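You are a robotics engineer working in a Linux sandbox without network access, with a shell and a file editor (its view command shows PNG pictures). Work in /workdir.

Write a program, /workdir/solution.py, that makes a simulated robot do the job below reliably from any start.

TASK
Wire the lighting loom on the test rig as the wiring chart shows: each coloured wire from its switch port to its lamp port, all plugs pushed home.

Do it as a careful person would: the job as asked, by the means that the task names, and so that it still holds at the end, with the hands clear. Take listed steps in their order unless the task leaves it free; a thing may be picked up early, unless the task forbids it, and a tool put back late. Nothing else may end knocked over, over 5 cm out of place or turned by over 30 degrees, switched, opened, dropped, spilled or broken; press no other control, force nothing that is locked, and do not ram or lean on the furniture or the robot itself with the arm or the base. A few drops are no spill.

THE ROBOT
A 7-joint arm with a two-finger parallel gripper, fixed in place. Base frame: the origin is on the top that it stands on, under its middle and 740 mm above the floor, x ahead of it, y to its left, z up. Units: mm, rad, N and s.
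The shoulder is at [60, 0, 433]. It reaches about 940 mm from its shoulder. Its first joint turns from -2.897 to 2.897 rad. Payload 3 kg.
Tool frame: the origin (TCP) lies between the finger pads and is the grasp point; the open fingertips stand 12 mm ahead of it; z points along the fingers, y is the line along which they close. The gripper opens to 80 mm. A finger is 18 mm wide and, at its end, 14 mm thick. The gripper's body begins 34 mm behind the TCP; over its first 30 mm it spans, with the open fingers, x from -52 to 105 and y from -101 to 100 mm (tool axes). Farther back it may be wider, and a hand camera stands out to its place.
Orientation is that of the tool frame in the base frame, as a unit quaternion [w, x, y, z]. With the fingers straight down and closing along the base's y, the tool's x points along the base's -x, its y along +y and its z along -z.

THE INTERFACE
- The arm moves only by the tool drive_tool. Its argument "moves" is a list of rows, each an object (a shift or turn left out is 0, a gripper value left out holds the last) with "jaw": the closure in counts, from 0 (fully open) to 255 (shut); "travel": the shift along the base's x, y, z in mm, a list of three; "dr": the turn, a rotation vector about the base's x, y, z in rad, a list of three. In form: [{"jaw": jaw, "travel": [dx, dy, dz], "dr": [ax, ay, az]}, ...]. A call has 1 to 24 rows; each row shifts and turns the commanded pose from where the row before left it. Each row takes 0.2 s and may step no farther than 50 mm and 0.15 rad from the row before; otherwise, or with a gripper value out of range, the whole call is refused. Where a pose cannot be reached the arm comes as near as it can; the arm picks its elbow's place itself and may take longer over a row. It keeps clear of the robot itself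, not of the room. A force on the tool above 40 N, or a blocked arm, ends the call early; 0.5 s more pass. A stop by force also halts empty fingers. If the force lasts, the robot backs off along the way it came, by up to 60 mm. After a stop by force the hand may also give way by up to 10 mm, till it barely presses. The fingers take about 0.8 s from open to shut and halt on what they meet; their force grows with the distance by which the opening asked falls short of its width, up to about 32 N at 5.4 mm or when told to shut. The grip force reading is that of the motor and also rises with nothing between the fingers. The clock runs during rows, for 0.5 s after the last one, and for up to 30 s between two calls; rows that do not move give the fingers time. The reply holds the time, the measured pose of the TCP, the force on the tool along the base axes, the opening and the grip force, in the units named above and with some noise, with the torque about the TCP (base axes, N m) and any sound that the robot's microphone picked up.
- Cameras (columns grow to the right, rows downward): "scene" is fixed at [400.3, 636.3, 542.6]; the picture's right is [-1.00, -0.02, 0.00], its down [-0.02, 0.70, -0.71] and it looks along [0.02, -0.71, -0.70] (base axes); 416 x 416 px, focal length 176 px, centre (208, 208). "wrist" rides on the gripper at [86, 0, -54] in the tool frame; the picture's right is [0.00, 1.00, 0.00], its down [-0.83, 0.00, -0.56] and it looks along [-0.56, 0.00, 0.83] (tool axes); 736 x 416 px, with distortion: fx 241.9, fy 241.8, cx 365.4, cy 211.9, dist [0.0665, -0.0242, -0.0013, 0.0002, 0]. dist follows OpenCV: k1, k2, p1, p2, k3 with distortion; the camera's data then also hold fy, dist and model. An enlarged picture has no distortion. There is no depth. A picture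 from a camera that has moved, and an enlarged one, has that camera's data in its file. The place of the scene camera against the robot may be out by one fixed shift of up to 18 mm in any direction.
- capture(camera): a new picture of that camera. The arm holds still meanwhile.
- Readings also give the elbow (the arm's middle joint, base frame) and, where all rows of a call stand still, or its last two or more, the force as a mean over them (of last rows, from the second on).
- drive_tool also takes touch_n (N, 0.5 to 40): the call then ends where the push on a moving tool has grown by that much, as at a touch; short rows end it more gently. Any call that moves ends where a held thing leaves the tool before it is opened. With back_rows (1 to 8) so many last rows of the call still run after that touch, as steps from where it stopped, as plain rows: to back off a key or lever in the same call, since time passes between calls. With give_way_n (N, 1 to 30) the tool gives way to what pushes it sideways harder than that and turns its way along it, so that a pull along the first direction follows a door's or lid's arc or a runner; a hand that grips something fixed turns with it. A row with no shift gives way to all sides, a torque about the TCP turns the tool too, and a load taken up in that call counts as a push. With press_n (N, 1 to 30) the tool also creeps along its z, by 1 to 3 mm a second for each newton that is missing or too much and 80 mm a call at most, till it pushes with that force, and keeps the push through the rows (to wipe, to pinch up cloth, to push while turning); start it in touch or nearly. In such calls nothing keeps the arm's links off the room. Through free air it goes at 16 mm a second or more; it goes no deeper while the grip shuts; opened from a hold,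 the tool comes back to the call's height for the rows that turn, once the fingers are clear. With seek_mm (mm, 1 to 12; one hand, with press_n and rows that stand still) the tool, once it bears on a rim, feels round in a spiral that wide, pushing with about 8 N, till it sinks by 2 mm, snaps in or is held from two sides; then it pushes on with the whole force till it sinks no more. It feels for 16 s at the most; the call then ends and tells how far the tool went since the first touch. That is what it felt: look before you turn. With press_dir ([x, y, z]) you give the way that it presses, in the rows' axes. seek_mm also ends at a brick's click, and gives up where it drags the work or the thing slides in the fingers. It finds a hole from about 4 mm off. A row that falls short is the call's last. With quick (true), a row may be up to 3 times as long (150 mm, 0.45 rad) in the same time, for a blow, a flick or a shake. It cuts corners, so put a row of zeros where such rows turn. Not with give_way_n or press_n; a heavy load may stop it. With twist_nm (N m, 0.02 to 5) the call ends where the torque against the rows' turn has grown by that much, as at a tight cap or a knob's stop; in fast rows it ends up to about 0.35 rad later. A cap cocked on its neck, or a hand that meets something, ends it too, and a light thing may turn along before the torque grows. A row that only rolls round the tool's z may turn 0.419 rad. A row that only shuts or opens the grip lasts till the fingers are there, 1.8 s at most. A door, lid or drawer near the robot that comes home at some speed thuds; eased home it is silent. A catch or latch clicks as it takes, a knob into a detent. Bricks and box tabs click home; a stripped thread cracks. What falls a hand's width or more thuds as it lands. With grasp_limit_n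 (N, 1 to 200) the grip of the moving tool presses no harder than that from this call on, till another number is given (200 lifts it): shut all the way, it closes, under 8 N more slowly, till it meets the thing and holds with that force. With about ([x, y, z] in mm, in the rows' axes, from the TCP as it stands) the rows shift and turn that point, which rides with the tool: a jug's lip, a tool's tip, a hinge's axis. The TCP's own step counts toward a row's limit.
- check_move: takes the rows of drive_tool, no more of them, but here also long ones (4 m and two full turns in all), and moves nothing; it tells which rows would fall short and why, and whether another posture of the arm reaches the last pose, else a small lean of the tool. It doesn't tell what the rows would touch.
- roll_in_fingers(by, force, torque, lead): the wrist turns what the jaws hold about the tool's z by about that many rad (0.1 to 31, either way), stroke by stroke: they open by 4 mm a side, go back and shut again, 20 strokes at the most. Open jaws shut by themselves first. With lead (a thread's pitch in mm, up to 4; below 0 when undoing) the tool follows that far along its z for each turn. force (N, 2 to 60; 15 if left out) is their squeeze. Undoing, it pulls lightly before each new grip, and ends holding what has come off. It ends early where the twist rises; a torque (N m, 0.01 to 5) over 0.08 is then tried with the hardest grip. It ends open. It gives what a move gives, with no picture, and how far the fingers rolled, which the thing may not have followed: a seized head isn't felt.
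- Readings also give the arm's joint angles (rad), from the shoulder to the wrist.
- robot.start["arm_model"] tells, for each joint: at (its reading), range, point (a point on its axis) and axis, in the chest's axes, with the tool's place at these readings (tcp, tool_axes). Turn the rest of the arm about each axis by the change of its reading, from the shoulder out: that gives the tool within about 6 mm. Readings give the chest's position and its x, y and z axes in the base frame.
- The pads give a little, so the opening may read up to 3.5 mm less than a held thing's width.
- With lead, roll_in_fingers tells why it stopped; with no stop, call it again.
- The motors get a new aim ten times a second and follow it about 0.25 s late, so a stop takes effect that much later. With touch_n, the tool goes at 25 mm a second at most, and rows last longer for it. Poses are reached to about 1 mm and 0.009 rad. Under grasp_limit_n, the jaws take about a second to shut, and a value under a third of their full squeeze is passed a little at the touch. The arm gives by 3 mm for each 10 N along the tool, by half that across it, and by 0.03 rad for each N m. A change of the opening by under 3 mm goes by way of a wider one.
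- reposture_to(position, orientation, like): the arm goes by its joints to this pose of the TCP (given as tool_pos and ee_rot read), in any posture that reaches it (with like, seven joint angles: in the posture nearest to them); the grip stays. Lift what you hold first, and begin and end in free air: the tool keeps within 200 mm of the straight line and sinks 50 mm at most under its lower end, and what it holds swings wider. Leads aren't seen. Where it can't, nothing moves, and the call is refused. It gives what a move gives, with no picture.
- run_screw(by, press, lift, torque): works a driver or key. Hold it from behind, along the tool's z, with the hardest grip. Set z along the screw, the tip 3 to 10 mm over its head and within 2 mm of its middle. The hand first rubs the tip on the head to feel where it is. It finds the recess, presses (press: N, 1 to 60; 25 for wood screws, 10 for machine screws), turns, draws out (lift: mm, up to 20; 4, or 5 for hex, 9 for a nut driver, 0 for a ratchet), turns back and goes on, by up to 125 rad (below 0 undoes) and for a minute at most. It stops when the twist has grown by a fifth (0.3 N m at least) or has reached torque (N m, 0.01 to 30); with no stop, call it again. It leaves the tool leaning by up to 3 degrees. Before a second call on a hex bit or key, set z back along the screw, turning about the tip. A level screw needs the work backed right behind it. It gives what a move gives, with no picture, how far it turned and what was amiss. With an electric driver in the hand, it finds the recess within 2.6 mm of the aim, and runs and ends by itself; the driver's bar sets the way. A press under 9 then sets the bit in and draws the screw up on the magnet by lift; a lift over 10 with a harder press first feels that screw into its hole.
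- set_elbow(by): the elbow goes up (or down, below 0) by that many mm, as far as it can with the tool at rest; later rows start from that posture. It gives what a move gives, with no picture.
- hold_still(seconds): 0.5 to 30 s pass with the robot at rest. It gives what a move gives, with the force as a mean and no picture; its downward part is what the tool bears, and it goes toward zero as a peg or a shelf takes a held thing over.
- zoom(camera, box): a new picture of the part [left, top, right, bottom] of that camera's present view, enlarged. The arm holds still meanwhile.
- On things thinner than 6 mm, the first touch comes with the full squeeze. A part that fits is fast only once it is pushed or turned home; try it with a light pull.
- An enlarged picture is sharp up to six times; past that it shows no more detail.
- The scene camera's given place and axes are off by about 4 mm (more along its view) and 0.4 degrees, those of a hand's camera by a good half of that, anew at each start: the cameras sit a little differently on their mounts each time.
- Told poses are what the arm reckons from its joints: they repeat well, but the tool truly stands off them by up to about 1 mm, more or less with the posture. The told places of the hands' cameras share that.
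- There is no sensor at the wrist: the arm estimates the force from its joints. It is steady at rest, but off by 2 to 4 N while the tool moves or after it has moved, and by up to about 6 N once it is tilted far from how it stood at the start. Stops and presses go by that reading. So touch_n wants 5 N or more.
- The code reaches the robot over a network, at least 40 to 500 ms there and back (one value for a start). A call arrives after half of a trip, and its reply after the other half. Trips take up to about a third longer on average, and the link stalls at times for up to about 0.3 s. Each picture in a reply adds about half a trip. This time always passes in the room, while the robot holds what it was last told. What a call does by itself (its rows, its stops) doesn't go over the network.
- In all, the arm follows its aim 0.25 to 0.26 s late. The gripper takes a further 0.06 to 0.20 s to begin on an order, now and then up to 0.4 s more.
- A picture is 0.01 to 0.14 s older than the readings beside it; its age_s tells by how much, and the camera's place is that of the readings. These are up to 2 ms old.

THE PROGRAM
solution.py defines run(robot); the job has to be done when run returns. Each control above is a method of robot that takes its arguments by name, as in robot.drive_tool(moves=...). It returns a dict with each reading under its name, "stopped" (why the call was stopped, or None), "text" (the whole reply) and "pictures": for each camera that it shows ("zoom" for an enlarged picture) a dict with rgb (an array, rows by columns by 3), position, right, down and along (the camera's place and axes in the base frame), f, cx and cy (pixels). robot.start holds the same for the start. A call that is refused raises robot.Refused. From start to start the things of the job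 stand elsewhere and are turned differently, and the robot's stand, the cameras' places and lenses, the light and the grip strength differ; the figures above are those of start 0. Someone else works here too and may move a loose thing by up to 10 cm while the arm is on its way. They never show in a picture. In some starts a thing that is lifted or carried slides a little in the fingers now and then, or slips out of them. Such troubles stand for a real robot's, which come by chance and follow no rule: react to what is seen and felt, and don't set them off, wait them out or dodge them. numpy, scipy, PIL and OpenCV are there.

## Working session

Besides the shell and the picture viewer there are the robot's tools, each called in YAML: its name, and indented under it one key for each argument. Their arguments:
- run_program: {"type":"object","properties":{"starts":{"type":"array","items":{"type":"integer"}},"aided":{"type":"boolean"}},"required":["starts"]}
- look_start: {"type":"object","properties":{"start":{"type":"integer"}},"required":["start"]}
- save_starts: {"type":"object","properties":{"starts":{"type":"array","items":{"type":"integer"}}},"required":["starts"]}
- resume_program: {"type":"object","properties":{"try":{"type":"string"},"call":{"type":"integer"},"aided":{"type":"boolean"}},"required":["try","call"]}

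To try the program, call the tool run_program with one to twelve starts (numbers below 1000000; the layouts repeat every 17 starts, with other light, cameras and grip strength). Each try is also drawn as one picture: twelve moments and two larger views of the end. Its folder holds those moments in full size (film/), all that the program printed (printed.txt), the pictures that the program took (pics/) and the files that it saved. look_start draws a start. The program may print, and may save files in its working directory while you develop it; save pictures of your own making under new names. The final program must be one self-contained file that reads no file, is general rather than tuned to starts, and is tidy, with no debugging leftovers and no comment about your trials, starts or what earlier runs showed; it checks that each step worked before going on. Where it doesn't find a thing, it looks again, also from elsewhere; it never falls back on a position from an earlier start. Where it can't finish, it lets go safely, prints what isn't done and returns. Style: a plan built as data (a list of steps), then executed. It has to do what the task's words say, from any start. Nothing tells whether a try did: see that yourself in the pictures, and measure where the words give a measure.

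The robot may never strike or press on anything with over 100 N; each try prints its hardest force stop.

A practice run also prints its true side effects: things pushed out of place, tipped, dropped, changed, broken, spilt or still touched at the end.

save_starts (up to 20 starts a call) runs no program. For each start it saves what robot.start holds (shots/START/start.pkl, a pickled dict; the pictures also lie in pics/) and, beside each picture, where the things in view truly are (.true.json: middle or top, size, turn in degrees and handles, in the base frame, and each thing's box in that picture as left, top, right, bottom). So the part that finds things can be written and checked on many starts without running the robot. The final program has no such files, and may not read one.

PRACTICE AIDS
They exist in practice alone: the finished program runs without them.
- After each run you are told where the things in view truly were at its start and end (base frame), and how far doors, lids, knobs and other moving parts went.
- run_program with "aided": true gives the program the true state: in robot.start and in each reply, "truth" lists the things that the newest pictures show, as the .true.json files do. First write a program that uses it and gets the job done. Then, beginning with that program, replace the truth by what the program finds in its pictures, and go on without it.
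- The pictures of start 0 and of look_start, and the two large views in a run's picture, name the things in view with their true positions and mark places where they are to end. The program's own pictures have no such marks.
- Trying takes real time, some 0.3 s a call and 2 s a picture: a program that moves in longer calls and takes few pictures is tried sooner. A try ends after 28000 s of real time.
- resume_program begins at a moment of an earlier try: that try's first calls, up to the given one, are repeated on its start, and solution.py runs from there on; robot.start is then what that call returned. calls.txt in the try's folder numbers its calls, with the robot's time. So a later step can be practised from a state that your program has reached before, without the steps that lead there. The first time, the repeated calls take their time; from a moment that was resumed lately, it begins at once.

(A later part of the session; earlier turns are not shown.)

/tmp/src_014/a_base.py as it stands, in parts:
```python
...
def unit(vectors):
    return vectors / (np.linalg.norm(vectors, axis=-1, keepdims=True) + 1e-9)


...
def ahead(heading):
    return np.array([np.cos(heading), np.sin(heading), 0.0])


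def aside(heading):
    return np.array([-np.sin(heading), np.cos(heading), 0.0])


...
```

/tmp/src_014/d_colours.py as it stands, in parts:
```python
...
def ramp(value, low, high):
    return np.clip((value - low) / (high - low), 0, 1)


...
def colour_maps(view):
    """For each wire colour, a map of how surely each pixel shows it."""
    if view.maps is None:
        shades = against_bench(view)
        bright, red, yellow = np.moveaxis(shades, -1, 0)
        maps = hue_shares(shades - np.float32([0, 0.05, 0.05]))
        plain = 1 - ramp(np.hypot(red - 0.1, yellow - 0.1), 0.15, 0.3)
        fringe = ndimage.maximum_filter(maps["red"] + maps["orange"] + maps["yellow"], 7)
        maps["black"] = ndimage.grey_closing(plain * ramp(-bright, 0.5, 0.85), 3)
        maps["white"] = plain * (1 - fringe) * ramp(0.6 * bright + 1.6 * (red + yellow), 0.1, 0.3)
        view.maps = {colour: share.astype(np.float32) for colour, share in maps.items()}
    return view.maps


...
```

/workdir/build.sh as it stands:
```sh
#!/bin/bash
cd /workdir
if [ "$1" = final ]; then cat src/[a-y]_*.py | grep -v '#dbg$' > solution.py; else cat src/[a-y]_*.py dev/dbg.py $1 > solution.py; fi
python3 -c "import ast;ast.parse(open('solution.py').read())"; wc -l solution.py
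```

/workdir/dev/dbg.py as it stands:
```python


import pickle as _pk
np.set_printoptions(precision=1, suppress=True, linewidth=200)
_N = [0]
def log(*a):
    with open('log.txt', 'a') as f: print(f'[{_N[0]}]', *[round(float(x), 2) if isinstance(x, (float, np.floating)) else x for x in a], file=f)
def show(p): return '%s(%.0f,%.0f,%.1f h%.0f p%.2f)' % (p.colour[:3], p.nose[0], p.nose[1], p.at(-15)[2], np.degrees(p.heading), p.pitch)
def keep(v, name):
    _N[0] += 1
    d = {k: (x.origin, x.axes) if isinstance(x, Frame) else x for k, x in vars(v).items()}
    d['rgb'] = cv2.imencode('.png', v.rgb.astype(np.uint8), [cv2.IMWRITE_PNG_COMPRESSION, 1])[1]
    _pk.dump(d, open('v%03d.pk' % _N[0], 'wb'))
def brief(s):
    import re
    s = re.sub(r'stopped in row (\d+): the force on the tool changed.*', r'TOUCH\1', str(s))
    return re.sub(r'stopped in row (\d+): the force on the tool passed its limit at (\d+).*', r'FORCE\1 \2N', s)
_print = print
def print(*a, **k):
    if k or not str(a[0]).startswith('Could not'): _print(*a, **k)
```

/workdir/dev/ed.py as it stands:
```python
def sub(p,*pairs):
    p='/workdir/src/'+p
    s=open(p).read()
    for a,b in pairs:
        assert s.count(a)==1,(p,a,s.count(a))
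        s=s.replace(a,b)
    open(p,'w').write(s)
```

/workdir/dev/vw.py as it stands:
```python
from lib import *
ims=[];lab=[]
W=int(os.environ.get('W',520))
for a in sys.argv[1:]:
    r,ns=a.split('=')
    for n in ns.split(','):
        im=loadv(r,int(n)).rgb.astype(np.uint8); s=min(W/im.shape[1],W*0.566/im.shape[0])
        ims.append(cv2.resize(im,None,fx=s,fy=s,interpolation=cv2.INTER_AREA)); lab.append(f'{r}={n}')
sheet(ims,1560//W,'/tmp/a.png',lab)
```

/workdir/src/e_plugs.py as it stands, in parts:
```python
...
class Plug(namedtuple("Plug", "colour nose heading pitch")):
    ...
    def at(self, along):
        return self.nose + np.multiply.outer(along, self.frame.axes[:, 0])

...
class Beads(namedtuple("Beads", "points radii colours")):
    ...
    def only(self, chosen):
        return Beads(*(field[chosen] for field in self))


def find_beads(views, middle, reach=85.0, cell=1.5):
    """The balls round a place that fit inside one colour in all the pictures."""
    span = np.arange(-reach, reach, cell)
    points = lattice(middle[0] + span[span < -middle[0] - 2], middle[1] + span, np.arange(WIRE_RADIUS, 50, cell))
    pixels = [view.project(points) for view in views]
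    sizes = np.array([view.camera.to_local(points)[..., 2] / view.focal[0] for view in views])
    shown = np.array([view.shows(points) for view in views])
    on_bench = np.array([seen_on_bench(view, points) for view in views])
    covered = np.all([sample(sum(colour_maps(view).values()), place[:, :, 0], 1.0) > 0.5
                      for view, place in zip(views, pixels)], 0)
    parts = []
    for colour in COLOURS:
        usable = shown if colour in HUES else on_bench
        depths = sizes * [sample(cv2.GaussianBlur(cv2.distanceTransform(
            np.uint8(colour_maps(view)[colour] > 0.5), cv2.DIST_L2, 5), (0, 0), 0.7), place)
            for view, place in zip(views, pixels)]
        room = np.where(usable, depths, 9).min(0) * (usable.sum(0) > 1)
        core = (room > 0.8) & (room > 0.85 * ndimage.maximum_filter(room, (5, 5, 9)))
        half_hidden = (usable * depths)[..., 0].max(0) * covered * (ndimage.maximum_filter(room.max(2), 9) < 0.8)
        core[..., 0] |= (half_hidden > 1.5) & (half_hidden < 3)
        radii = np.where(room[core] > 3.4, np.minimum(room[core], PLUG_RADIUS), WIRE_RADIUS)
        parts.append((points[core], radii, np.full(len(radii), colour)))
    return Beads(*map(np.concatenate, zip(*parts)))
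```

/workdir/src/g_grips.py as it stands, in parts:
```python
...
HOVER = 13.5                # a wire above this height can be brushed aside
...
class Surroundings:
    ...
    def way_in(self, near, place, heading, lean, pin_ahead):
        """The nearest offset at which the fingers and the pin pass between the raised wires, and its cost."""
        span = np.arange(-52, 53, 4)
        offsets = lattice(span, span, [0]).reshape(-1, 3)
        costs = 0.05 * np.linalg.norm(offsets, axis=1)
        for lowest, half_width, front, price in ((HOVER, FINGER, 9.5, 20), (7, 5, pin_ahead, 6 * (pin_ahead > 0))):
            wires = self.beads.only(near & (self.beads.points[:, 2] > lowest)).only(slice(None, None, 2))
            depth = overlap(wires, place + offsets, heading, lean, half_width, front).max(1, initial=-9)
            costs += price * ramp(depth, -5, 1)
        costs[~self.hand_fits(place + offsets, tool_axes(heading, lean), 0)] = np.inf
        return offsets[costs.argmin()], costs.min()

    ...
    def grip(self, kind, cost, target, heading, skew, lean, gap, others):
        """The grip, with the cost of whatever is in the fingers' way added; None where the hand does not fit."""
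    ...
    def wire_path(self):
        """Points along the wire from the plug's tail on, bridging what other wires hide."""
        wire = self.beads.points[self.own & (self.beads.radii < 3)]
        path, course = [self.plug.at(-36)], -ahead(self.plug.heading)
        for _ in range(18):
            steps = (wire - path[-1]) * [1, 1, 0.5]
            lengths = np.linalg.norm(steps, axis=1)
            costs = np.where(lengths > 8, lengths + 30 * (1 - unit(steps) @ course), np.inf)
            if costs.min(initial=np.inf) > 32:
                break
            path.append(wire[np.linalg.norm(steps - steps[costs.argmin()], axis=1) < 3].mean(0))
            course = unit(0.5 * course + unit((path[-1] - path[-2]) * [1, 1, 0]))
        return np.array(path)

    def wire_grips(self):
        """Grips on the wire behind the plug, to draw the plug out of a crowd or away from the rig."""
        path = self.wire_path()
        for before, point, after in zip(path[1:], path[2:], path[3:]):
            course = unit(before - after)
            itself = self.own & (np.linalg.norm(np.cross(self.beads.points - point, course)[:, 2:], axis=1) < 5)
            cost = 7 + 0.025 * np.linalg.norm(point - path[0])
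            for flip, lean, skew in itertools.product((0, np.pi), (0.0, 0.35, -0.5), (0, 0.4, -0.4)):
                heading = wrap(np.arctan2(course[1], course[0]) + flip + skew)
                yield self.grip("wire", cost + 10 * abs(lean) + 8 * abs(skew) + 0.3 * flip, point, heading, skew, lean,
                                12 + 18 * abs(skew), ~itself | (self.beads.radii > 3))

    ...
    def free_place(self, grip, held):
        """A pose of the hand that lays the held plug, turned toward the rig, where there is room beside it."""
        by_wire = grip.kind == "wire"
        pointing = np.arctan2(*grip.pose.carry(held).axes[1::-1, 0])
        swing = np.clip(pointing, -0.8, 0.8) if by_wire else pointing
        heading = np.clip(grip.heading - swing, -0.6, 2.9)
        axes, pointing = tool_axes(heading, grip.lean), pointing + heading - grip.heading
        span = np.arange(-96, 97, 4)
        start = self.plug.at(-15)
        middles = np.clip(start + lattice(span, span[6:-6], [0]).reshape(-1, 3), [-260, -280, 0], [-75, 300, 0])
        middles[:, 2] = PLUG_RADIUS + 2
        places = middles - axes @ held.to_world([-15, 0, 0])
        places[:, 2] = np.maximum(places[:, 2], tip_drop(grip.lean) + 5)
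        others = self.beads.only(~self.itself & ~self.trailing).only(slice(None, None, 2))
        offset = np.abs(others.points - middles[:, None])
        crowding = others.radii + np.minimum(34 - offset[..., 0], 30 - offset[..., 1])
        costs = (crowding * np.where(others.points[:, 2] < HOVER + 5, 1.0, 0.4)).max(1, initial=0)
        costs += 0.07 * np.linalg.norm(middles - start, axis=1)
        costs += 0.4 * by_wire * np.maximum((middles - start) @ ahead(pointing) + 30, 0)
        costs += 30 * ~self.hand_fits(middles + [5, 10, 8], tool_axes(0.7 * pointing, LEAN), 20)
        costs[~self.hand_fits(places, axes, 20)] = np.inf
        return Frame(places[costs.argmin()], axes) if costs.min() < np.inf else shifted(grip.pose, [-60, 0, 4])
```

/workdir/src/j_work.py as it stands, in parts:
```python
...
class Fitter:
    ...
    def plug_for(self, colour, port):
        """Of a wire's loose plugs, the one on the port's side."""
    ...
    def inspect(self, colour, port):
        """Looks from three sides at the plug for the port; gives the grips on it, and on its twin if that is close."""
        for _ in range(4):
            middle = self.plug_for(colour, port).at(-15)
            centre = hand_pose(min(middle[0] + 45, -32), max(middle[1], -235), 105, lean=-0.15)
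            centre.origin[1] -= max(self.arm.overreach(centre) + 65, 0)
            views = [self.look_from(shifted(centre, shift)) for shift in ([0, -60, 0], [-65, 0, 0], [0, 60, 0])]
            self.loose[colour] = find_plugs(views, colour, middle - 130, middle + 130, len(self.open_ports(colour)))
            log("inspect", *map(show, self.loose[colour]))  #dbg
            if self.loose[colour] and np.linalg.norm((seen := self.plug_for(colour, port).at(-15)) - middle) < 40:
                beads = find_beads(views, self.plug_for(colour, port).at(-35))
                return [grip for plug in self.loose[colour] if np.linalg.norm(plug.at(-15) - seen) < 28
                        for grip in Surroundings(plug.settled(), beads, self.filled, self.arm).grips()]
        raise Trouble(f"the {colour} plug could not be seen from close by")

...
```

View /tmp/a.png

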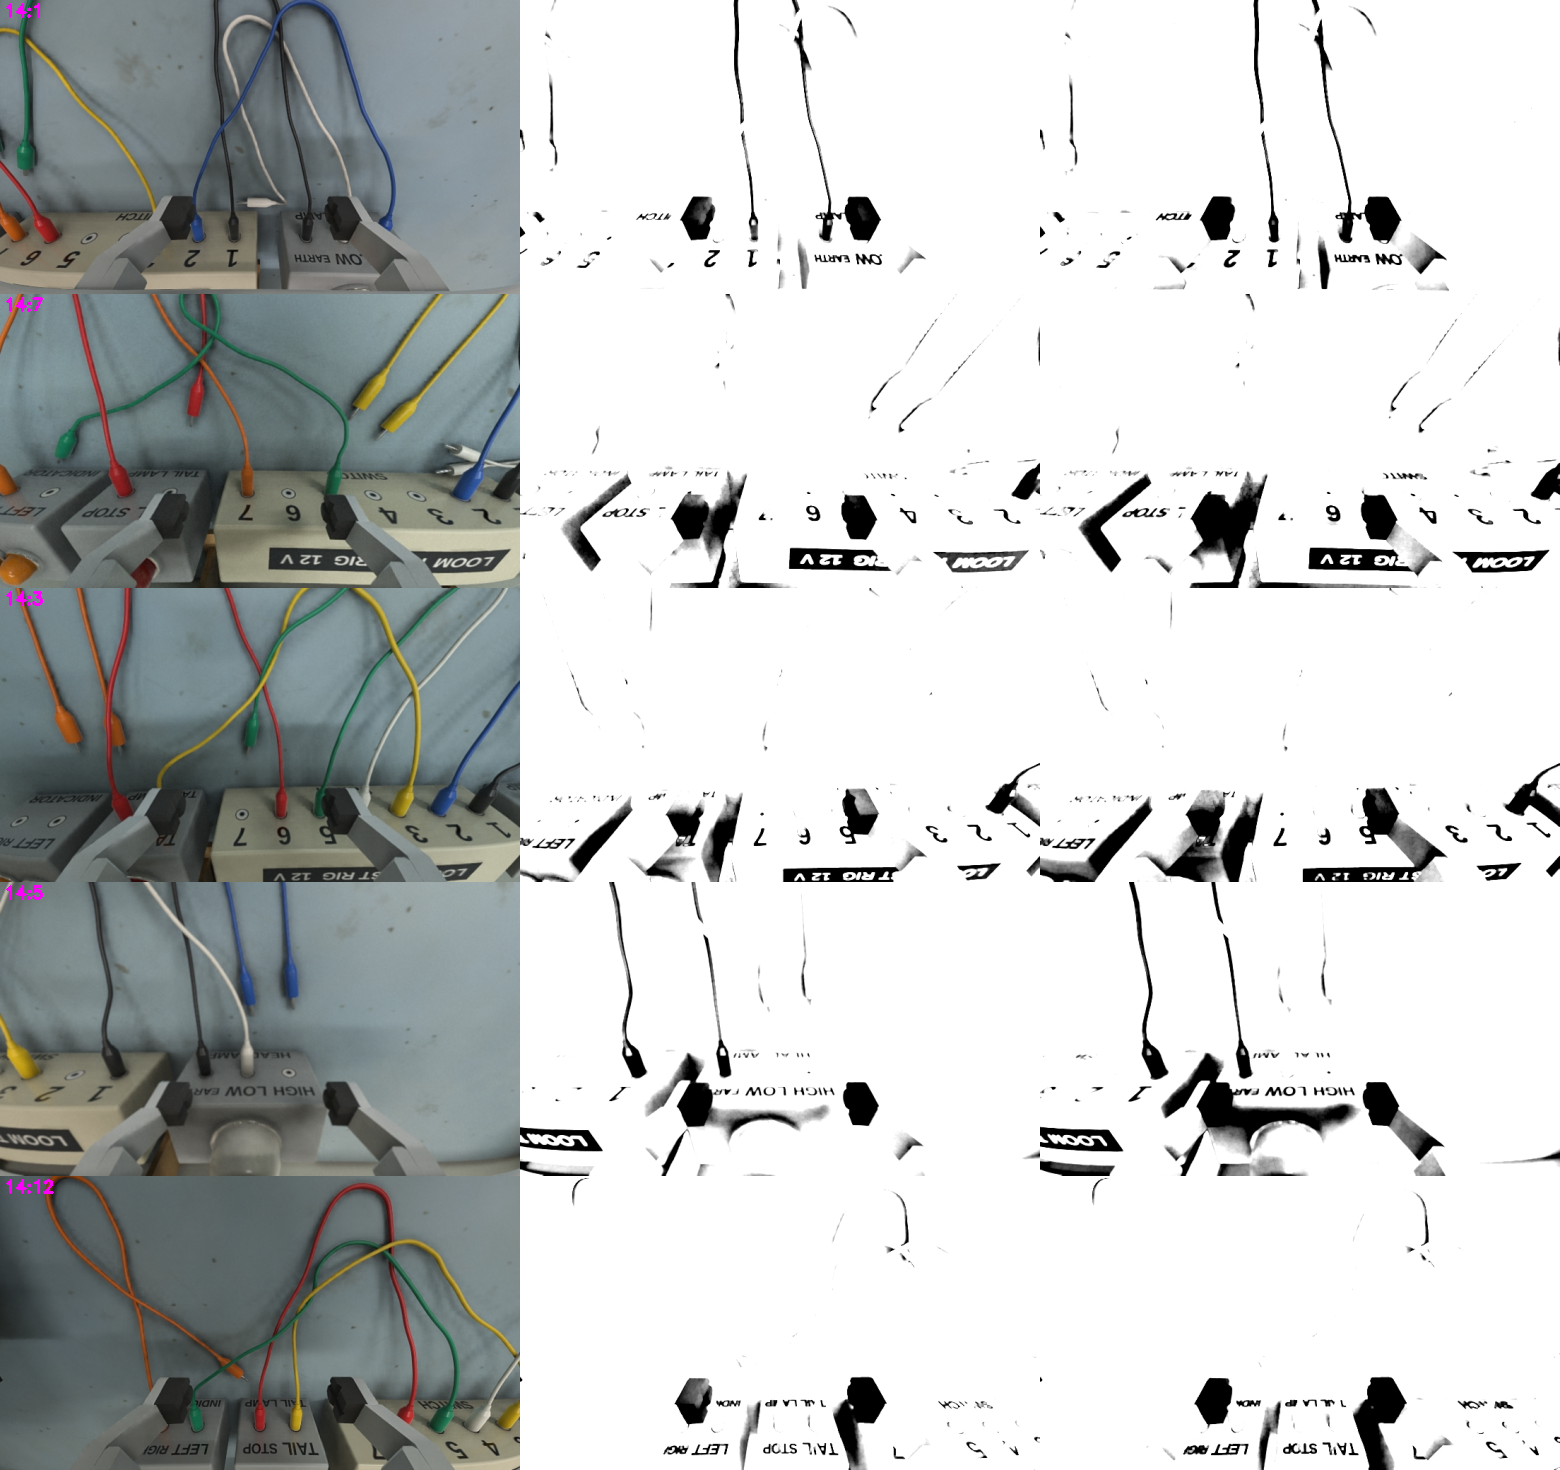

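```bash
cd /workdir/dev && cat > e.py <<'E'
from ed import sub
sub('d_colours.py',
('''        maps["black"] = ndimage.grey_closing(plain * ramp(-bright, 0.5, 0.85), 3)
''','''        neutral = (1 - fringe) * np.clip(1.2 * (red + yellow), 0, 0.25)
        maps["black"] = ndimage.grey_closing(plain * ramp(neutral - bright, 0.55, 0.85), 3)
'''))
sub('g_grips.py',
('''            steps = (wire - path[-1]) * [1, 1, 0.5]
            lengths = np.linalg.norm(steps, axis=1)
            costs = np.where(lengths > 8, lengths + 30 * (1 - unit(steps) @ course), np.inf)
            if costs.min(initial=np.inf) > 32:
                break
            path.append(wire[np.linalg.norm(steps - steps[costs.argmin()], axis=1) < 3].mean(0))
''','''            wire = wire[np.linalg.norm((wire - path[-1])[:, :2], axis=1) > 8]
            steps = (wire - path[-1]) * [1, 1, 0]
            climbs = np.maximum(np.abs(wire[:, 2] - path[-1][2]) - 3, 0)
            costs = np.linalg.norm(steps, axis=1) + 13 * (1 - unit(steps) @ course) + 1.5 * climbs
            if costs.min(initial=np.inf) > 34:
                break
            path.append(wire[np.linalg.norm(wire - wire[costs.argmin()], axis=1) < 3.5].mean(0))
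'''),
('wire = self.beads.points[self.own & (self.beads.radii < 3)]','wire = self.beads.points[self.own & (self.beads.radii < 3) & ~self.itself]'),
('path, course = [self.plug.at(-36)]','path, course = [self.plug.at(-42)]'),
('''            wires = self.beads.only(near & (self.beads.points[:, 2] > lowest)).only(slice(None, None, 2))
''','''            wires = self.beads.only(near & (self.beads.points[:, 2] > lowest))
'''),
('self.beads.only(~self.itself & ~self.trailing).only(slice(None, None, 2))','self.beads.only(~self.itself & ~self.trailing)'),
('cost = 7 + 0.025 * np.linalg.norm(point - path[0])','cost = 7 + 0.025 * np.linalg.norm(point - path[0]) + 0.2 * max(point[2] - 15, 0)'),
('zip(path[1:], path[2:], path[3:])','zip(path, path[1:], path[2:])'))
sub('e_plugs.py',
('''        parts.append((points[core], radii, np.full(len(radii), colour)))
''','''        _, cells, counts = np.unique(np.round(points[core] / [3, 3, 6]), axis=0, return_inverse=True, return_counts=True)
        *middles, radii = (np.bincount(cells.ravel(), values) / counts for values in (*points[core].T, radii))
        parts.append((np.column_stack(middles), radii, np.full(len(radii), colour)))
'''))
sub('j_work.py',('find_beads(views, self.plug_for(colour, port).at(-35))','find_beads(views, np.minimum(self.plug_for(colour, port).at(-35), [-80, np.inf, 0]))'))
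E
python3 e.py; python3 gt.py 14:1,97,white,133,1,2,EARTH,LOW,HIGH,3 14:1,109,green,-110,3,6,7,TAIL,STOP 14:4,82,red,-233,TAIL,LEFT,5 14:4,47,white,54,1,2,3 14:3,101,green,-150,3,4,5,6,TAIL,STOP 14:12,111,orange,-258,LEFT,RIGHT,TAIL,STOP
```

```text
14:1 97 whi(-19,133,7.6 h-89 p-0.07) 66 time 0.6 0.2
    wire 9.1 [-72.  155.   20.3] h0.39 sk0.00 l0.00 12 None -> [-99.82  75.59   7.5 ] [ 1. -0.]
14:1 109 gre(-71,-110,5.8 h-29 p0.02) 226 time 0.6 0.6
    leaning 2.6 [ -89.32 -100.12   15.32] h-0.50 sk0.00 l0.30 20.0 [-28.  32.   0.] -> [-93.07 -59.02   9.3 ] [ 1. -0.]
    shallow 6.0 [ -86.7  -101.57   16.3 ] h-0.50 sk0.00 l0.00 20.0 [-20.  16.   0.] -> [-93.07 -59.02   7.5 ] [ 1. -0.]
    wire 7.3 [-117.77  -84.62   12.3 ] h-0.47 sk0.00 l0.00 12 None -> [-105.07  -67.02   10.2 ] [1. 0.]
    upright 12.0 [ -86.7  -101.57   13.2 ] h-0.50 sk0.00 l0.00 20.0 [-20.  16.   0.] -> [-93.07 -59.02   9.3 ] [ 1. -0.]
14:4 82 red(-10,-233,7.4 h92 p0.12) 93 time 0.5 0.2
    wire 10.4 [-144.38 -272.53   12.3 ] h-0.75 sk0.00 l0.00 12 None -> [ -60.11 -223.57   13.86] [ 0.99 -0.  ]
14:4 47 whi(-44,54,6.9 h-38 p0.03) 100 time 0.5 0.3
    wire 10.7 [-100.    120.39   12.3 ] h-0.62 sk0.00 l0.00 12 [12. 40.  0.] -> [-108.95   55.47   10.2 ] [ 1. -0.]
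    leaning 16.2 [-60.71  67.12  15.32] h0.05 sk0.70 l0.30 36.8 [-12.  -8.   0.] -> [-108.95   55.47    9.3 ] [1. 0.]
14:3 101 gre(-62,-111,2.5 h-10 p-0.17) 250 time 0.6 2.2
    leaning 3.3 [ -78.7  -107.92   14.27] h-0.18 sk0.00 l0.13 16.0 [4. 0. 0.] -> [-109.97 -156.27    4.98] [0.99 0.  ]
    shallow 4.9 [ -79.67 -107.75   16.3 ] h-0.18 sk0.00 l0.00 20.0 [4. 0. 0.] -> [-109.97 -156.27    4.98] [ 0.99 -0.  ]
    upright 5.0 [ -71.91 -109.16   13.2 ] h-0.18 sk0.00 l0.00 16.0 [0. 0. 0.] -> [-109.97 -156.27    4.98] [ 0.99 -0.  ]
    wire 10.9 [-172.91  -63.75   19.55] h-1.08 sk0.00 l0.00 12 [16.  8.  0.] -> [-110.54 -160.32    4.98] [ 0.95 -0.27]
14:12 111 ora(-43,-258,5.9 h43 p0.01) 71 time 0.6 0.2
    wire 8.2 [-109.88 -319.32   12.3 ] h0.71 sk0.00 l0.00 12 None -> [-115.53 -276.4    10.2 ] [1. 0.]
    leaning 9.3 [ -58.94 -272.46   15.32] h0.04 sk-0.70 l0.30 36.8 [16.  8.  0.] -> [-115.53 -276.4     9.3 ] [ 1. -0.]
```

View /tmp/a.png

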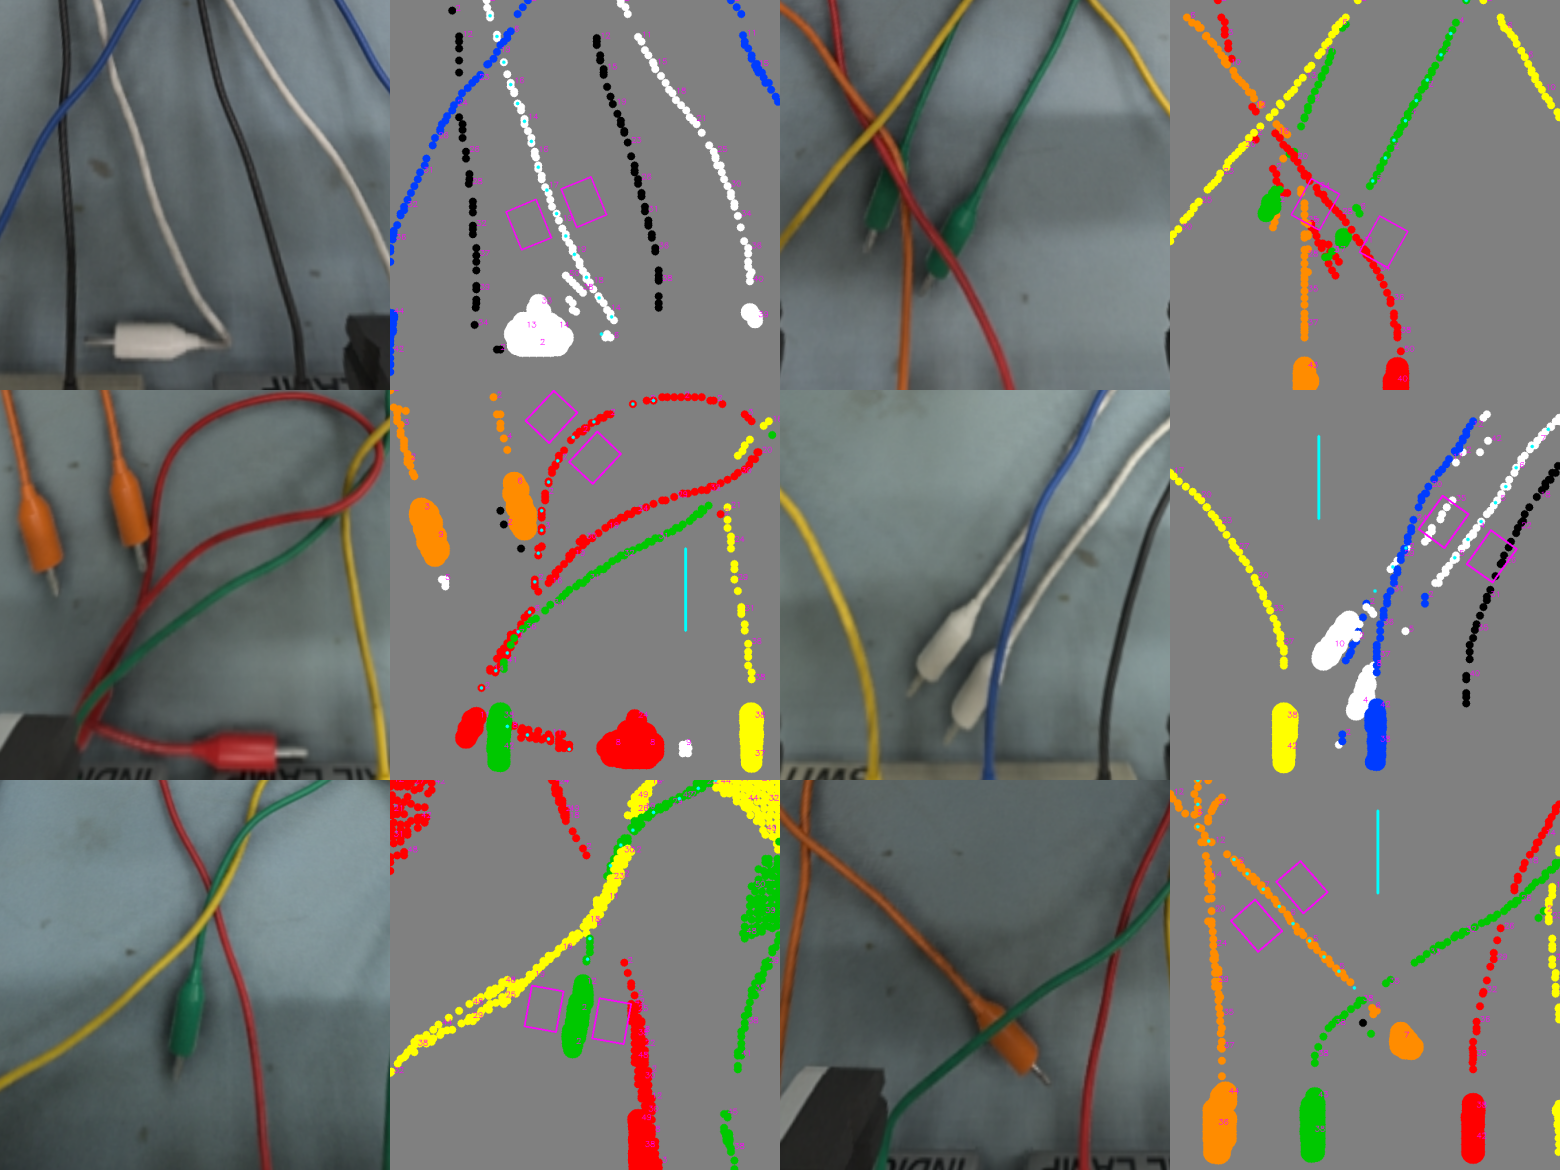

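```bash
cd /workdir/dev && cat > e.py <<'E'
from ed import sub
sub('g_grips.py',
('< HOVER + 5, 1.0, 0.4))','< HOVER + 3, 1.0, 0.25))'),
('''        costs += 0.4 * by_wire * np.maximum((middles - start) @ ahead(pointing) + 30, 0)
''','''        if by_wire:
            pull = places - grip.pose.origin
            costs += 0.4 * np.maximum(pull @ ahead(pointing) + 30, 0) + 0.1 * np.abs(pull @ aside(pointing))
'''))
E
python3 e.py; cd ..; ./build.sh; cat > dev/lg.sh <<'E'
#!/bin/bash
# brief log: only what is unusual
python3 - "$@" <<'P'
import sys,re,glob,os
run=int(sys.argv[1]); MAX=int(os.environ.get('N',45))
for d in sorted(glob.glob('/workdir/runs/%03d_start*'%run),key=lambda d:int(d.split('start')[1])):
    if len(sys.argv)>2 and d.split('start')[1] not in sys.argv[2:]: continue
    L=[re.sub(r'\[ ','[',re.sub(r' +',' ',l.rstrip()))[:150] for l in open(d+'/log.txt')]
    blocks=[[]]; checks=[]; out=[]
    for l in L:
        if '] check ' in l:
            checks.append(l); continue
        if '=====' in l: blocks.append([])
        blocks[-1].append(l)
    print('#####',d.split('/')[-1],' '.join(b[0].split()[2][:3] for b in blocks[1:]),'|',' '.join(f'{k}:{n}' for k in('TROUBLE','LAID','SHAKE','STRAI','SHORT','FORCE',' pop','thud','RESEAT') if (n:=sum(k in l for l in L))))
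    for l in blocks[0]:
        if re.search('TROUBLE|!|STRAI',l) or ('survey' in l and l.count('(')!=2): out.append(l)
    for b in blocks[1:]:
        odd=[l for l in b if re.search(os.environ.get('P',r'TROUBLE|SHAKE|SHORT|RESEAT|survey|FORCE| pop|thud|left the'),l)]
        if odd:
            for l in b:
                if not re.search(r'! \w+ snap|soft|down \[|pushed True',l): out.append(re.sub(r'plug the .* wire into .*: ','',l).replace(' refused 0','').replace('skew 0.00 ',''))
    for l in out[:MAX]: print(l)
    ov=[float(re.search(r'(-?[\d.]+) \[',l[6:])[1]) for l in checks]; dx=[float(l.split('[')[2].split()[0]) for l in checks]
    if checks: print('checks',len(checks),'overlap min',min(ov),'dx',min(dx),max(dx))
    for l,o,x in zip(checks,ov,dx):
        if o<0.5 or x<-2: print(l)
P
E
```

```text
1443 solution.py
```

run_program:
  starts: [1,4,7,12]
  aided: true

```text
start 1: the program ran to its end; ended at 713 s after 506 calls; force stops 0; side effects: none; picture: runs/016_start1/film.png
truly, at the start (base frame, mm): blue wire middle [519.0, 564.0, 4.0]; blue bullet plug middle [651.0, 536.0, 6.0], turned -109.0 degrees; blue bullet plug middle [636.0, 498.0, 6.0], turned -112.0 degrees; black wire middle [480.0, 532.0, 3.0]; black bullet plug middle [586.0, 454.0, 6.0], turned -132.0 degrees; black bullet plug middle [561.0, 423.0, 6.0], turned -135.0 degrees; white wire middle [539.0, 496.0, 2.0]; white bullet plug middle [641.0, 410.0, 6.0], turned -136.0 degrees; white bullet plug middle [611.0, 380.0, 6.0], turned -138.0 degrees; yellow wire middle [367.0, 383.0, 3.0]; yellow bullet plug middle [489.0, 329.0, 6.0], turned -119.0 degrees; yellow bullet plug middle [468.0, 294.0, 6.0], turned -126.0 degrees; green wire middle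 [327.0, 333.0, 3.0]; green bullet plug middle [429.0, 250.0, 6.0], turned -131.0 degrees; green bullet plug middle [404.0, 221.0, 6.0], turned -139.0 degrees; red wire middle [262.0, 215.0, 2.0]
truly, at the end (base frame, mm): blue wire middle [605.0, 470.0, 17.0]; blue bullet plug middle [758.0, 451.0, 40.0], turned -135.0 degrees; blue bullet plug middle [616.0, 310.0, 40.0], turned -136.0 degrees; black wire middle [570.0, 444.0, 16.0]; black bullet plug middle [701.0, 395.0, 40.0], turned -135.0 degrees; black bullet plug middle [645.0, 338.0, 40.0], turned -135.0 degrees; white wire middle [562.0, 419.0, 19.0]; white bullet plug middle [729.0, 423.0, 40.0], turned -135.0 degrees; white bullet plug middle [560.0, 253.0, 40.0], turned -135.0 degrees; yellow wire middle [410.0, 257.0, 19.0]; yellow bullet plug middle [588.0, 282.0, 40.0], turned -135.0 degrees; yellow bullet plug middle [422.0, 116.0, 40.0], turned -135.0 degrees; green wire middle [371.0, 217.0, 21.0]; green bullet plug middle [531.0, 225.0, 40.0], turned -135.0 degrees; green bullet plug middle [344.0, 38.0, 40.0], turned -135.0 degrees; red wire middle [352.0, 221.0, 17.0]
All seven wires are plugged in as the chart shows.

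start 4: the program ran to its end; ended at 860 s after 584 calls; force stops 1, the hardest at 49 N; side effects: none; picture: runs/016_start4/film.png
truly, at the start (base frame, mm): blue wire middle [416.0, 486.0, 0.0]; blue bullet plug middle [541.0, 429.0, 6.0], turned -130.0 degrees; blue bullet plug middle [507.0, 396.0, 6.0], turned -110.0 degrees; black wire middle [645.0, 475.0, 2.0]; black bullet plug middle [685.0, 346.0, 6.0], turned -171.0 degrees; black bullet plug middle [644.0, 340.0, 6.0], turned -172.0 degrees; white wire middle [505.0, 384.0, 2.0]; white bullet plug middle [609.0, 297.0, 6.0], turned -141.0 degrees; white bullet plug middle [576.0, 271.0, 6.0], turned -139.0 degrees; yellow wire middle [398.0, 258.0, 2.0]; yellow bullet plug middle [523.0, 208.0, 6.0], turned -121.0 degrees; yellow bullet plug middle [502.0, 172.0, 6.0], turned -121.0 degrees; green wire middle [314.0, 302.0, 3.0]; green bullet plug middle [411.0, 209.0, 6.0], turned -143.0 degrees; green bullet plug middle [377.0, 183.0, 6.0], turned -142.0 degrees; red wire middle [319.0, 212.0, 2.0]
truly, at the end (base frame, mm): blue wire middle [599.0, 396.0, 20.0]; blue bullet plug middle [758.0, 381.0, 40.0], turned -135.0 degrees; blue bullet plug middle [616.0, 239.0, 40.0], turned -135.0 degrees; black wire middle [596.0, 399.0, 15.0]; black bullet plug middle [701.0, 324.0, 40.0], turned -135.0 degrees; black bullet plug middle [645.0, 268.0, 40.0], turned -135.0 degrees; white wire middle [564.0, 351.0, 20.0]; white bullet plug middle [729.0, 353.0, 40.0], turned -135.0 degrees; white bullet plug middle [560.0, 183.0, 40.0], turned -135.0 degrees; yellow wire middle [406.0, 184.0, 19.0]; yellow bullet plug middle [587.0, 212.0, 40.0], turned -135.0 degrees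; yellow bullet plug middle [422.0, 45.0, 40.0], turned -135.0 degrees; green wire middle [356.0, 133.0, 20.0]; green bullet plug middle [531.0, 154.0, 40.0], turned -135.0 degrees; green bullet plug middle [344.0, -33.0, 40.0], turned -135.0 degrees; red wire middle [350.0, 148.0, 16.0]
All seven wires are plugged in as the chart shows.

start 7: the program ran to its end; ended at 847 s after 665 calls; force stops 0; side effects: none; picture: runs/016_start7/film.png
truly, at the start (base frame, mm): blue wire middle [546.0, 438.0, 2.0]; blue bullet plug middle [653.0, 356.0, 6.0], turned -136.0 degrees; blue bullet plug middle [623.0, 327.0, 6.0], turned -136.0 degrees; black wire middle [468.0, 362.0, 2.0]; black bullet plug middle [564.0, 273.0, 6.0], turned -153.0 degrees; black bullet plug middle [530.0, 239.0, 6.0], turned -141.0 degrees; white wire middle [605.0, 304.0, 3.0]; white bullet plug middle [645.0, 179.0, 6.0], turned -168.0 degrees; white bullet plug middle [603.0, 171.0, 6.0], turned -168.0 degrees; yellow wire middle [512.0, 252.0, 2.0]; yellow bullet plug middle [572.0, 130.0, 6.0], turned -163.0 degrees; yellow bullet plug middle [531.0, 121.0, 6.0], turned -160.0 degrees; green wire middle [411.0, 193.0, 3.0]; green bullet plug middle [497.0, 86.0, 6.0], turned -147.0 degrees; green bullet plug middle [482.0, 87.0, 6.0], turned -145.0 degrees; red wire middle [391.0, 135.0, 3.0]
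truly, at the end (base frame, mm): blue wire middle [640.0, 293.0, 18.0]; blue bullet plug middle [793.0, 275.0, 40.0], turned -135.0 degrees; blue bullet plug middle [652.0, 133.0, 40.0], turned -135.0 degrees; black wire middle [599.0, 258.0, 20.0]; black bullet plug middle [737.0, 218.0, 40.0], turned -135.0 degrees; black bullet plug middle [680.0, 162.0, 40.0], turned -135.0 degrees; white wire middle [603.0, 249.0, 19.0]; white bullet plug middle [765.0, 246.0, 40.0], turned -135.0 degrees; white bullet plug middle [595.0, 77.0, 40.0], turned -135.0 degrees; yellow wire middle [443.0, 78.0, 20.0]; yellow bullet plug middle [623.0, 105.0, 40.0], turned -134.0 degrees; yellow bullet plug middle [457.0, -61.0, 40.0], turned -135.0 degrees; green wire middle [401.0, 37.0, 19.0]; green bullet plug middle [567.0, 48.0, 40.0], turned -135.0 degrees; green bullet plug middle [379.0, -139.0, 40.0], turned -135.0 degrees; red wire middle [393.0, 36.0, 17.0]
All seven wires are plugged in as the chart shows.

start 12: the program ran to its end; ended at 856 s after 652 calls; force stops 1, the hardest at 103 N; side effects: none; picture: runs/016_start12/film.png
truly, at the start (base frame, mm): blue wire middle [761.0, -54.0, 3.0]; blue bullet plug middle [845.0, -158.0, 6.0], turned -151.0 degrees; blue bullet plug middle [809.0, -182.0, 6.0], turned -151.0 degrees; black wire middle [718.0, 36.0, 2.0]; black bullet plug middle [733.0, -96.0, 6.0], turned 174.0 degrees; black bullet plug middle [690.0, -97.0, 6.0], turned 178.0 degrees; white wire middle [582.0, -34.0, 3.0]; white bullet plug middle [653.0, -150.0, 6.0], turned -156.0 degrees; white bullet plug middle [617.0, -162.0, 6.0], turned -161.0 degrees; yellow wire middle [537.0, -1.0, 3.0]; yellow bullet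 plug middle [544.0, -132.0, 6.0], turned -179.0 degrees; yellow bullet plug middle [519.0, -135.0, 6.0], turned 178.0 degrees; green wire middle [476.0, 10.0, 2.0]; green bullet plug middle [473.0, -125.0, 6.0], turned 170.0 degrees; green bullet plug middle [432.0, -117.0, 6.0], turned 170.0 degrees; red wire middle [395.0, -48.0, 2.0]
truly, at the end (base frame, mm): blue wire middle [766.0, -108.0, 19.0]; blue bullet plug middle [855.0, -216.0, 40.0], turned -180.0 degrees; blue bullet plug middle [655.0, -216.0, 40.0], turned -180.0 degrees; black wire middle [801.0, -139.0, 22.0]; black bullet plug middle [775.0, -217.0, 40.0], turned 180.0 degrees; black bullet plug middle [695.0, -216.0, 40.0], turned -180.0 degrees; white wire middle [695.0, -100.0, 19.0]; white bullet plug middle [815.0, -217.0, 40.0], turned -180.0 degrees; white bullet plug middle [575.0, -216.0, 40.0], turned 180.0 degrees; yellow wire middle [475.0, -105.0, 19.0]; yellow bullet plug middle [615.0, -216.0, 40.0], turned -180.0 degrees; yellow bullet plug middle [380.0, -216.0, 40.0], turned -180.0 degrees; green wire middle [415.0, -110.0, 20.0]; green bullet plug middle [535.0, -216.0, 40.0], turned 180.0 degrees; green bullet plug middle [270.0, -217.0, 40.0], turned 180.0 degrees; red wire middle [420.0, -91.0, 16.0]
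All seven wires are plugged in as the chart shows.
```

```bash
cd /workdir; dev/lg.sh 16
```

```text
##### 016_start1 red red ora ora yel yel whi whi bla bla blu blu gre gre | LAID:4 SHAKE:3 STRAI:1
[14] ===== red TAIL LAMP: STOP 48.1 [0.8 1.2 -0.3 0.8 0.5 1.2 1.3]
[17] inspect red(-63,-175,5.6 h17 p0.00) red(-49,-215,5.4 h17 p0.01)
[17] grip leaning cost 0.0 [-21. -0. 9.8] lean 0.30 20.0 None
[18] shut 10.5 [0.2 0.3 -0.4] [-1. -1. -0.1]
[19] SHAKE
[42] ===== orange INDICATOR: RIGHT 256.2 [1.1 0.6 -0.5 2.5 -0.2 -0. 1.7]
[45] inspect ora(-143,-273,5.8 h-42 p-0.01)
[48] inspect ora(-143,-273,6.7 h-43 p0.01)
[48] grip leaning cost 0.0 [-21. -0. 9.8] lean 0.30 20.0 None
[49] shut 10.2 [0.1 0.3 -0.2] [1.1 -1.4 0.7]
[50] SHAKE
[81] ===== blue HEADLAMP: HIGH 512.1 [1.1 1.3 -0.7 1.2 0.6 0.8 1.3]
[84] inspect blu(-118,234,6.2 h22 p-0.01) blu(-137,269,6.2 h27 p-0.02)
[84] grip leaning cost 0.8 [-21. -0. 9.8] skew 0.15 lean 0.30 23.6 None
[85] shut 10.5 [-0.5 0.3 -0. ] [-0.9 -1.3 -0.5]
[85] roll 0.35 [1.1 1.5 -0.7 1. 0.7 0.5 1.4]
[86] SHAKE
[86] roll 0.35 [1.1 1.4 -0.7 1. 0.6 0.5 1.4]
checks 14 overlap min 0.81 dx -1.1 2.6
##### 016_start4 yel yel red red gre gre whi whi blu blu bla bla ora ora yel | LAID:6 STRAI:3 FORCE:1  pop:1
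[39] ===== green INDICATOR: LEFT 237.4 [0.9 0.7 -0.5 2.4 -0.1 0.1 1.5]
[42] inspect gre(-112,-140,6.0 h-6 p0.03)
[42] grip upright cost 9.1 [-10. 0. 7.7] skew -0.45 lean 0.00 30.8 [24. 0. 0.]
[43] recheck 0.89 -1.98
[43] shut 10.1 [0.6 0.2 0.1] [1.1 0.6 -1.1]
[43] LAID gre(-124,-198,8.8 h0 p0.00)
[43] ! FORCE4 49N None [-90. -224.7 99.4] [2.3 8.3 -3. ]
[44] ! None pop [-160.3 -199.1 104.2] [0.1 1.2 -1.1]
[46] inspect gre(-111,-212,6.2 h-40 p0.13)
[46] grip leaning cost 0.0 [-19.7 0. 10.1] lean 0.36 20.0 None
[47] shut 9.8 [-0.3 0.1 2.8] [0.1 0.1 0. ]
[47] ! TOUCH7 None [-128.8 -201.3 22.8] [-1.1 1.1 1.9]
[47] LAID gre(-108,-202,12.2 h0 p0.00)
[50] inspect gre(-101,-217,6.0 h-34 p0.03)
[50] grip wire cost 8.1 [-71.2 2.5 6.8] lean 0.00 12 None
[51] shut 1.6 [-0.3 -0. 0.4] [0.6 0.6 -0.5]
[51] LAID gre(-118,-177,10.1 h0 p0.00)
[54] inspect gre(-116,-179,5.5 h4 p0.02)
[54] grip leaning cost 0.3 [-21. -0. 9.8] lean 0.30 16.0 None
[55] shut 10.1 [-0.1 -0.2 0.5] [-0.9 1.3 0.3]
[55] roll -0.2 [1.1 0.6 -0.6 3. -0.1 -0.3 1.3]
[114] ===== yellow TAIL LAMP: TAIL 779.3 [0.7 1.1 -0.2 1.2 0.3 0.9 1.1]
[119] survey yel(-99,-232,6.3 h-33 p0.05)
[122] inspect yel(-99,-232,6.0 h-32 p0.09)
[122] grip leaning cost 2.7 [-17. -0. 9.8] lean 0.30 16.0 [16. 20. 0.]
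[123] shut 10.1 [0. -0.4 0.4] [-1. 1.8 0.5]
[124] ! TOUCH9 None [-30. -195.3 49.9] [-3.3 0.1 0.3]
[124] no snap [-13.3 -0.3 -0.3] [-3.3 0.1 0.3]
[124] ! stopped in row 3: it sank and bears again, or is held from two sides; the commanded pose is now the measured one snap [-16. -195.4 48.5] [-2. 
checks 28 overlap min 0.0 dx -1.8 20.0
[114] check TAIL LAMP: TAIL 0.0 [20. -4.4 0.9] [0.84, 0.84]
##### 016_start7 ora ora ora red red yel yel whi whi blu blu blu bla bla gre gre gre gre gre gre gre gre | TROUBLE:8 LAID:5 STRAI:5 SHORT:1
[14] ===== orange INDICATOR: RIGHT 39.9 [0.4 1. 0. 1.2 0.3 1.1 1.1]
[17] inspect ora(-153,-305,5.9 h13 p0.01) ora(-163,-265,6.1 h13 p0.02)
[17] grip leaning cost 0.4 [-21. 2. 9.8] lean 0.30 20.0 None refused 1
[17] SHORT [-174.1 -308.3 26.6] [-174.9 -307.9 57.3] [1.5 0.9 -0.6 2.9 2.8 0.6 -1.2]
[17] TROUBLE RIGHT the hand did not get where it was sent
[66] ===== blue SWITCH 2 394.2 [0.6 1.2 -0.2 1.1 -0.1 0.8 1.3]
[69] inspect blu(-158,196,6.3 h-1 p0.02)
[69] grip leaning cost 3.6 [-21. 2. 9.8] lean 0.30 20.0 [-12. 16. 0.]
[70] recheck 0.94 -1.77
[70] shut 0.0 [-0.7 0.3 6.6] [-0.1 -3. 3.1]
[70] TROUBLE plug the blue wire into SWITCH 2 the fingers missed the blue plug
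[105] ===== green INDICATOR: LEFT 623.7 [0.7 0.7 -0.4 2.4 -0. -0. 1.2]
[108] inspect gre(-56,-88,5.7 h30 p-0.02)
[108] grip leaning cost 2.7 [-21. -0. 9.8] skew -0.15 lean 0.30 23.6 [-20. 20. 0.]
[109] recheck 0.9 -5.45
[109] shut 0.0 [-0.9 1. 6.1] [-2.8 -2.1 7.5]
[109] TROUBLE LEFT the fingers missed the green plug
[109] ===== green INDICATOR: LEFT 646.4 [0.6 0.7 -0.5 2.7 -0.3 -0.4 1. ]
[112] inspect gre(-31,-85,5.7 h34 p-0.01)
[112] grip wire cost 11.7 [-63.3 0.6 6.8] skew -0.40 lean 0.00 19.2 [-8. 4. 0.]
[113] recheck -1.0 0.0
[113] shut 0.0 [0.2 0.7 3.5] [-1.8 -2.8 0.4]
[113] TROUBLE LEFT the fingers missed the green plug
[113] ===== green INDICATOR: LEFT 667.7 [-0. 0.5 0. 2.6 -0.5 0. 1.2]
[116] inspect gre(-22,-85,5.4 h30 p-0.03)
[116] grip wire cost 11.6 [-65.8 1.5 6.8] skew -0.40 lean 0.00 19.2 [-4. 4. 0.]
[117] recheck -1.0 0.0
[117] ! TOUCH2 None [-79.8 -115.5 15.5] [-0.1 -1.6 3.1]
[117] shut 0.0 [-0. -0.6 3.4] [-2.3 -1.9 2.7]
[117] TROUBLE LEFT the fingers missed the green plug
[117] ===== green INDICATOR: LEFT 688.4 [-0. 0.5 0. 2.6 -0.4 0. 1.2]
[120] inspect gre(-14,-97,5.8 h23 p0.05)
[120] grip wire cost 12.1 [-77.2 2.3 6.8] skew -0.40 lean 0.00 19.2 [-8. 8. 0.]
[121] recheck -1.0 0.0
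[121] ! TOUCH5 None [-85.8 -124.8 15.6] [-0.5 -0.9 1.2]
[121] shut 0.0 [-0.4 -0.2 3.6] [-0.4 -0.8 0.6]
[121] TROUBLE LEFT the fingers missed the green plug
[127] ===== green INDICATOR: LEFT 718.9 [0.1 1.1 0.4 1.3 -0.3 0.9 1.3]
[130] inspect gre(-14,-98,6.2 h25 p0.07)
[130] grip wire cost 9.2 [-94.9 5.1 6.8] lean 0.00 12 [0. 8. 0.]
[131] recheck -1.0 0.0
[131] ! TOUCH5 None [-102.3 -132.6 15.7] [-2.5 -2.6 0.6]
[131] shut 0.0 [0.2 -0.4 3.4] [-2.2 -1.1 0.4]
[131] TROUBLE LEFT the fingers missed the green plug
[131] ===== green INDICATOR: LEFT 742.0 [-0. 0.5 -0. 2.6 -0.6 0. 1.1]
checks 27 overlap min 0.81 dx -1.1 3.2
##### 016_start12 blu blu bla bla bla bla bla bla bla bla whi whi red red yel yel gre gre ora ora | TROUBLE:6 LAID:6 STRAI:2 FORCE:1 thud:2
[24] ===== black SWITCH 1 113.6 [0.1 1.3 -0.4 1.1 0.2 0.5 1.4]
[27] inspect bla(-91,119,5.6 h-9 p-0.07)
[27] grip leaning cost 1.7 [-17. 0. 9.8] lean 0.30 20.0 [8. 8. 0.]
[28] recheck 0.81 -6.53
[28] ! TOUCH4 None [-108.3 116. 25.2] [-1.1 1.5 0.3]
[28] TROUBLE plug the black wire into SWITCH 1 a finger came down on something
[28] ===== black SWITCH 1 132.4 [0.3 1. -0.5 1.8 0.2 0.5 1.6]
[31] inspect bla(-111,98,6.1 h-1 p0.03)
[31] grip shallow cost 5.6 [-18. 0. 10.8] lean 0.00 16.0 [-4. -12. 0.]
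[32] ! TOUCH4 None [-129.4 100.1 21.4] [-3. 0. 0.2]
[32] TROUBLE plug the black wire into SWITCH 1 a finger came down on something
[32] ===== black SWITCH 1 149.4 [0.1 0.8 -0.2 1.9 0.3 0.5 1.2]
[35] inspect bla(-112,96,6.0 h-4 p0.03) bla(-95,102,3.2 h-33 p-0.07)
[35] grip leaning cost 1.6 [-21. -2. 9.8] lean 0.30 20.0 [-4. -12. 0.]
[36] recheck 0.83 1.9
[36] ! FORCE5 103N None [-137.1 101.5 20.8] [13.1 -28.2 -6.3]
[36] TROUBLE plug the black wire into SWITCH 1 a finger came down on something
[36] ! None thud [-132.2 98.5 78.9] [0.1 -0.5 -2.7]
[52] ===== black HEADLAMP: EARTH 255.6 [0.1 1. -0.4 1.7 0.1 0.5 1.4]
[55] inspect bla(-108,101,5.0 h-59 p0.01)
[55] grip upright cost 6.4 [-10. -0. 7.7] skew 0.15 lean 0.00 23.6 [-12. -12. 0.]
[56] recheck 0.73 9.12
[56] shut 10.6 [0.3 -0. -0.2] [-0.9 -0.1 0.5]
[56] LAID bla(-65,154,9.7 h0 p0.00)
[59] inspect bla(-65,133,5.4 h-45 p-0.01)
[59] grip leaning cost 2.3 [-21. -2. 9.8] lean 0.30 20.0 [-24. -16. 0.]
[60] recheck -1.0 6.9
[60] ! TOUCH5 None [-81.6 148. 21.5] [-0.6 -0.3 -1.6]
[60] TROUBLE EARTH a finger came down on something
[60] ===== black HEADLAMP: EARTH 305.8 [0.4 1.2 -0.7 1.4 0.5 1. 2. ]
[63] inspect bla(-54,126,3.6 h-62 p-0.16)
[63] grip wire cost 12.1 [-116.4 -1.4 -7. ] skew 0.40 lean 0.00 19.2 None
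[64] recheck -1.0 0.0
[64] shut 2.8 [-0.1 0.6 0.3] [-0.2 1.4 0.2]
[64] LAID bla(-61,212,4.7 h0 p0.00)
[67] inspect bla(-101,131,5.7 h-64 p-0.00)
[70] inspect bla(-101,131,5.0 h-64 p0.01)
[70] grip shallow cost 6.4 [-18. 0. 10.8] lean 0.00 20.0 [-4. -12. 0.]
[71] recheck 0.73 -9.77
[71] ! TOUCH4 None [-99.4 152.2 23.2] [0.2 1.2 -0.2]
[71] TROUBLE EARTH a finger came down on something
[71] ===== black HEADLAMP: EARTH 357.4 [-0.1 0.9 -0.1 1.6 0.1 0.6 -0.7]
[74] inspect bla(-81,140,5.4 h-62 p0.00)
[74] grip leaning cost 9.5 [-20.7 -2. 9.8] skew 0.15 lean 0.30 23.6 [-8. -20. 0.]
[75] recheck 0.68 1.45
checks 14 overlap min 0.8 dx -1.9 3.1
```

```bash
cd /workdir/dev && python3 vw.py 16:12=26,28,30,32,34,36,38,54,56,58,60,62 16:7=68,70,72
```

```text
(no output)
```

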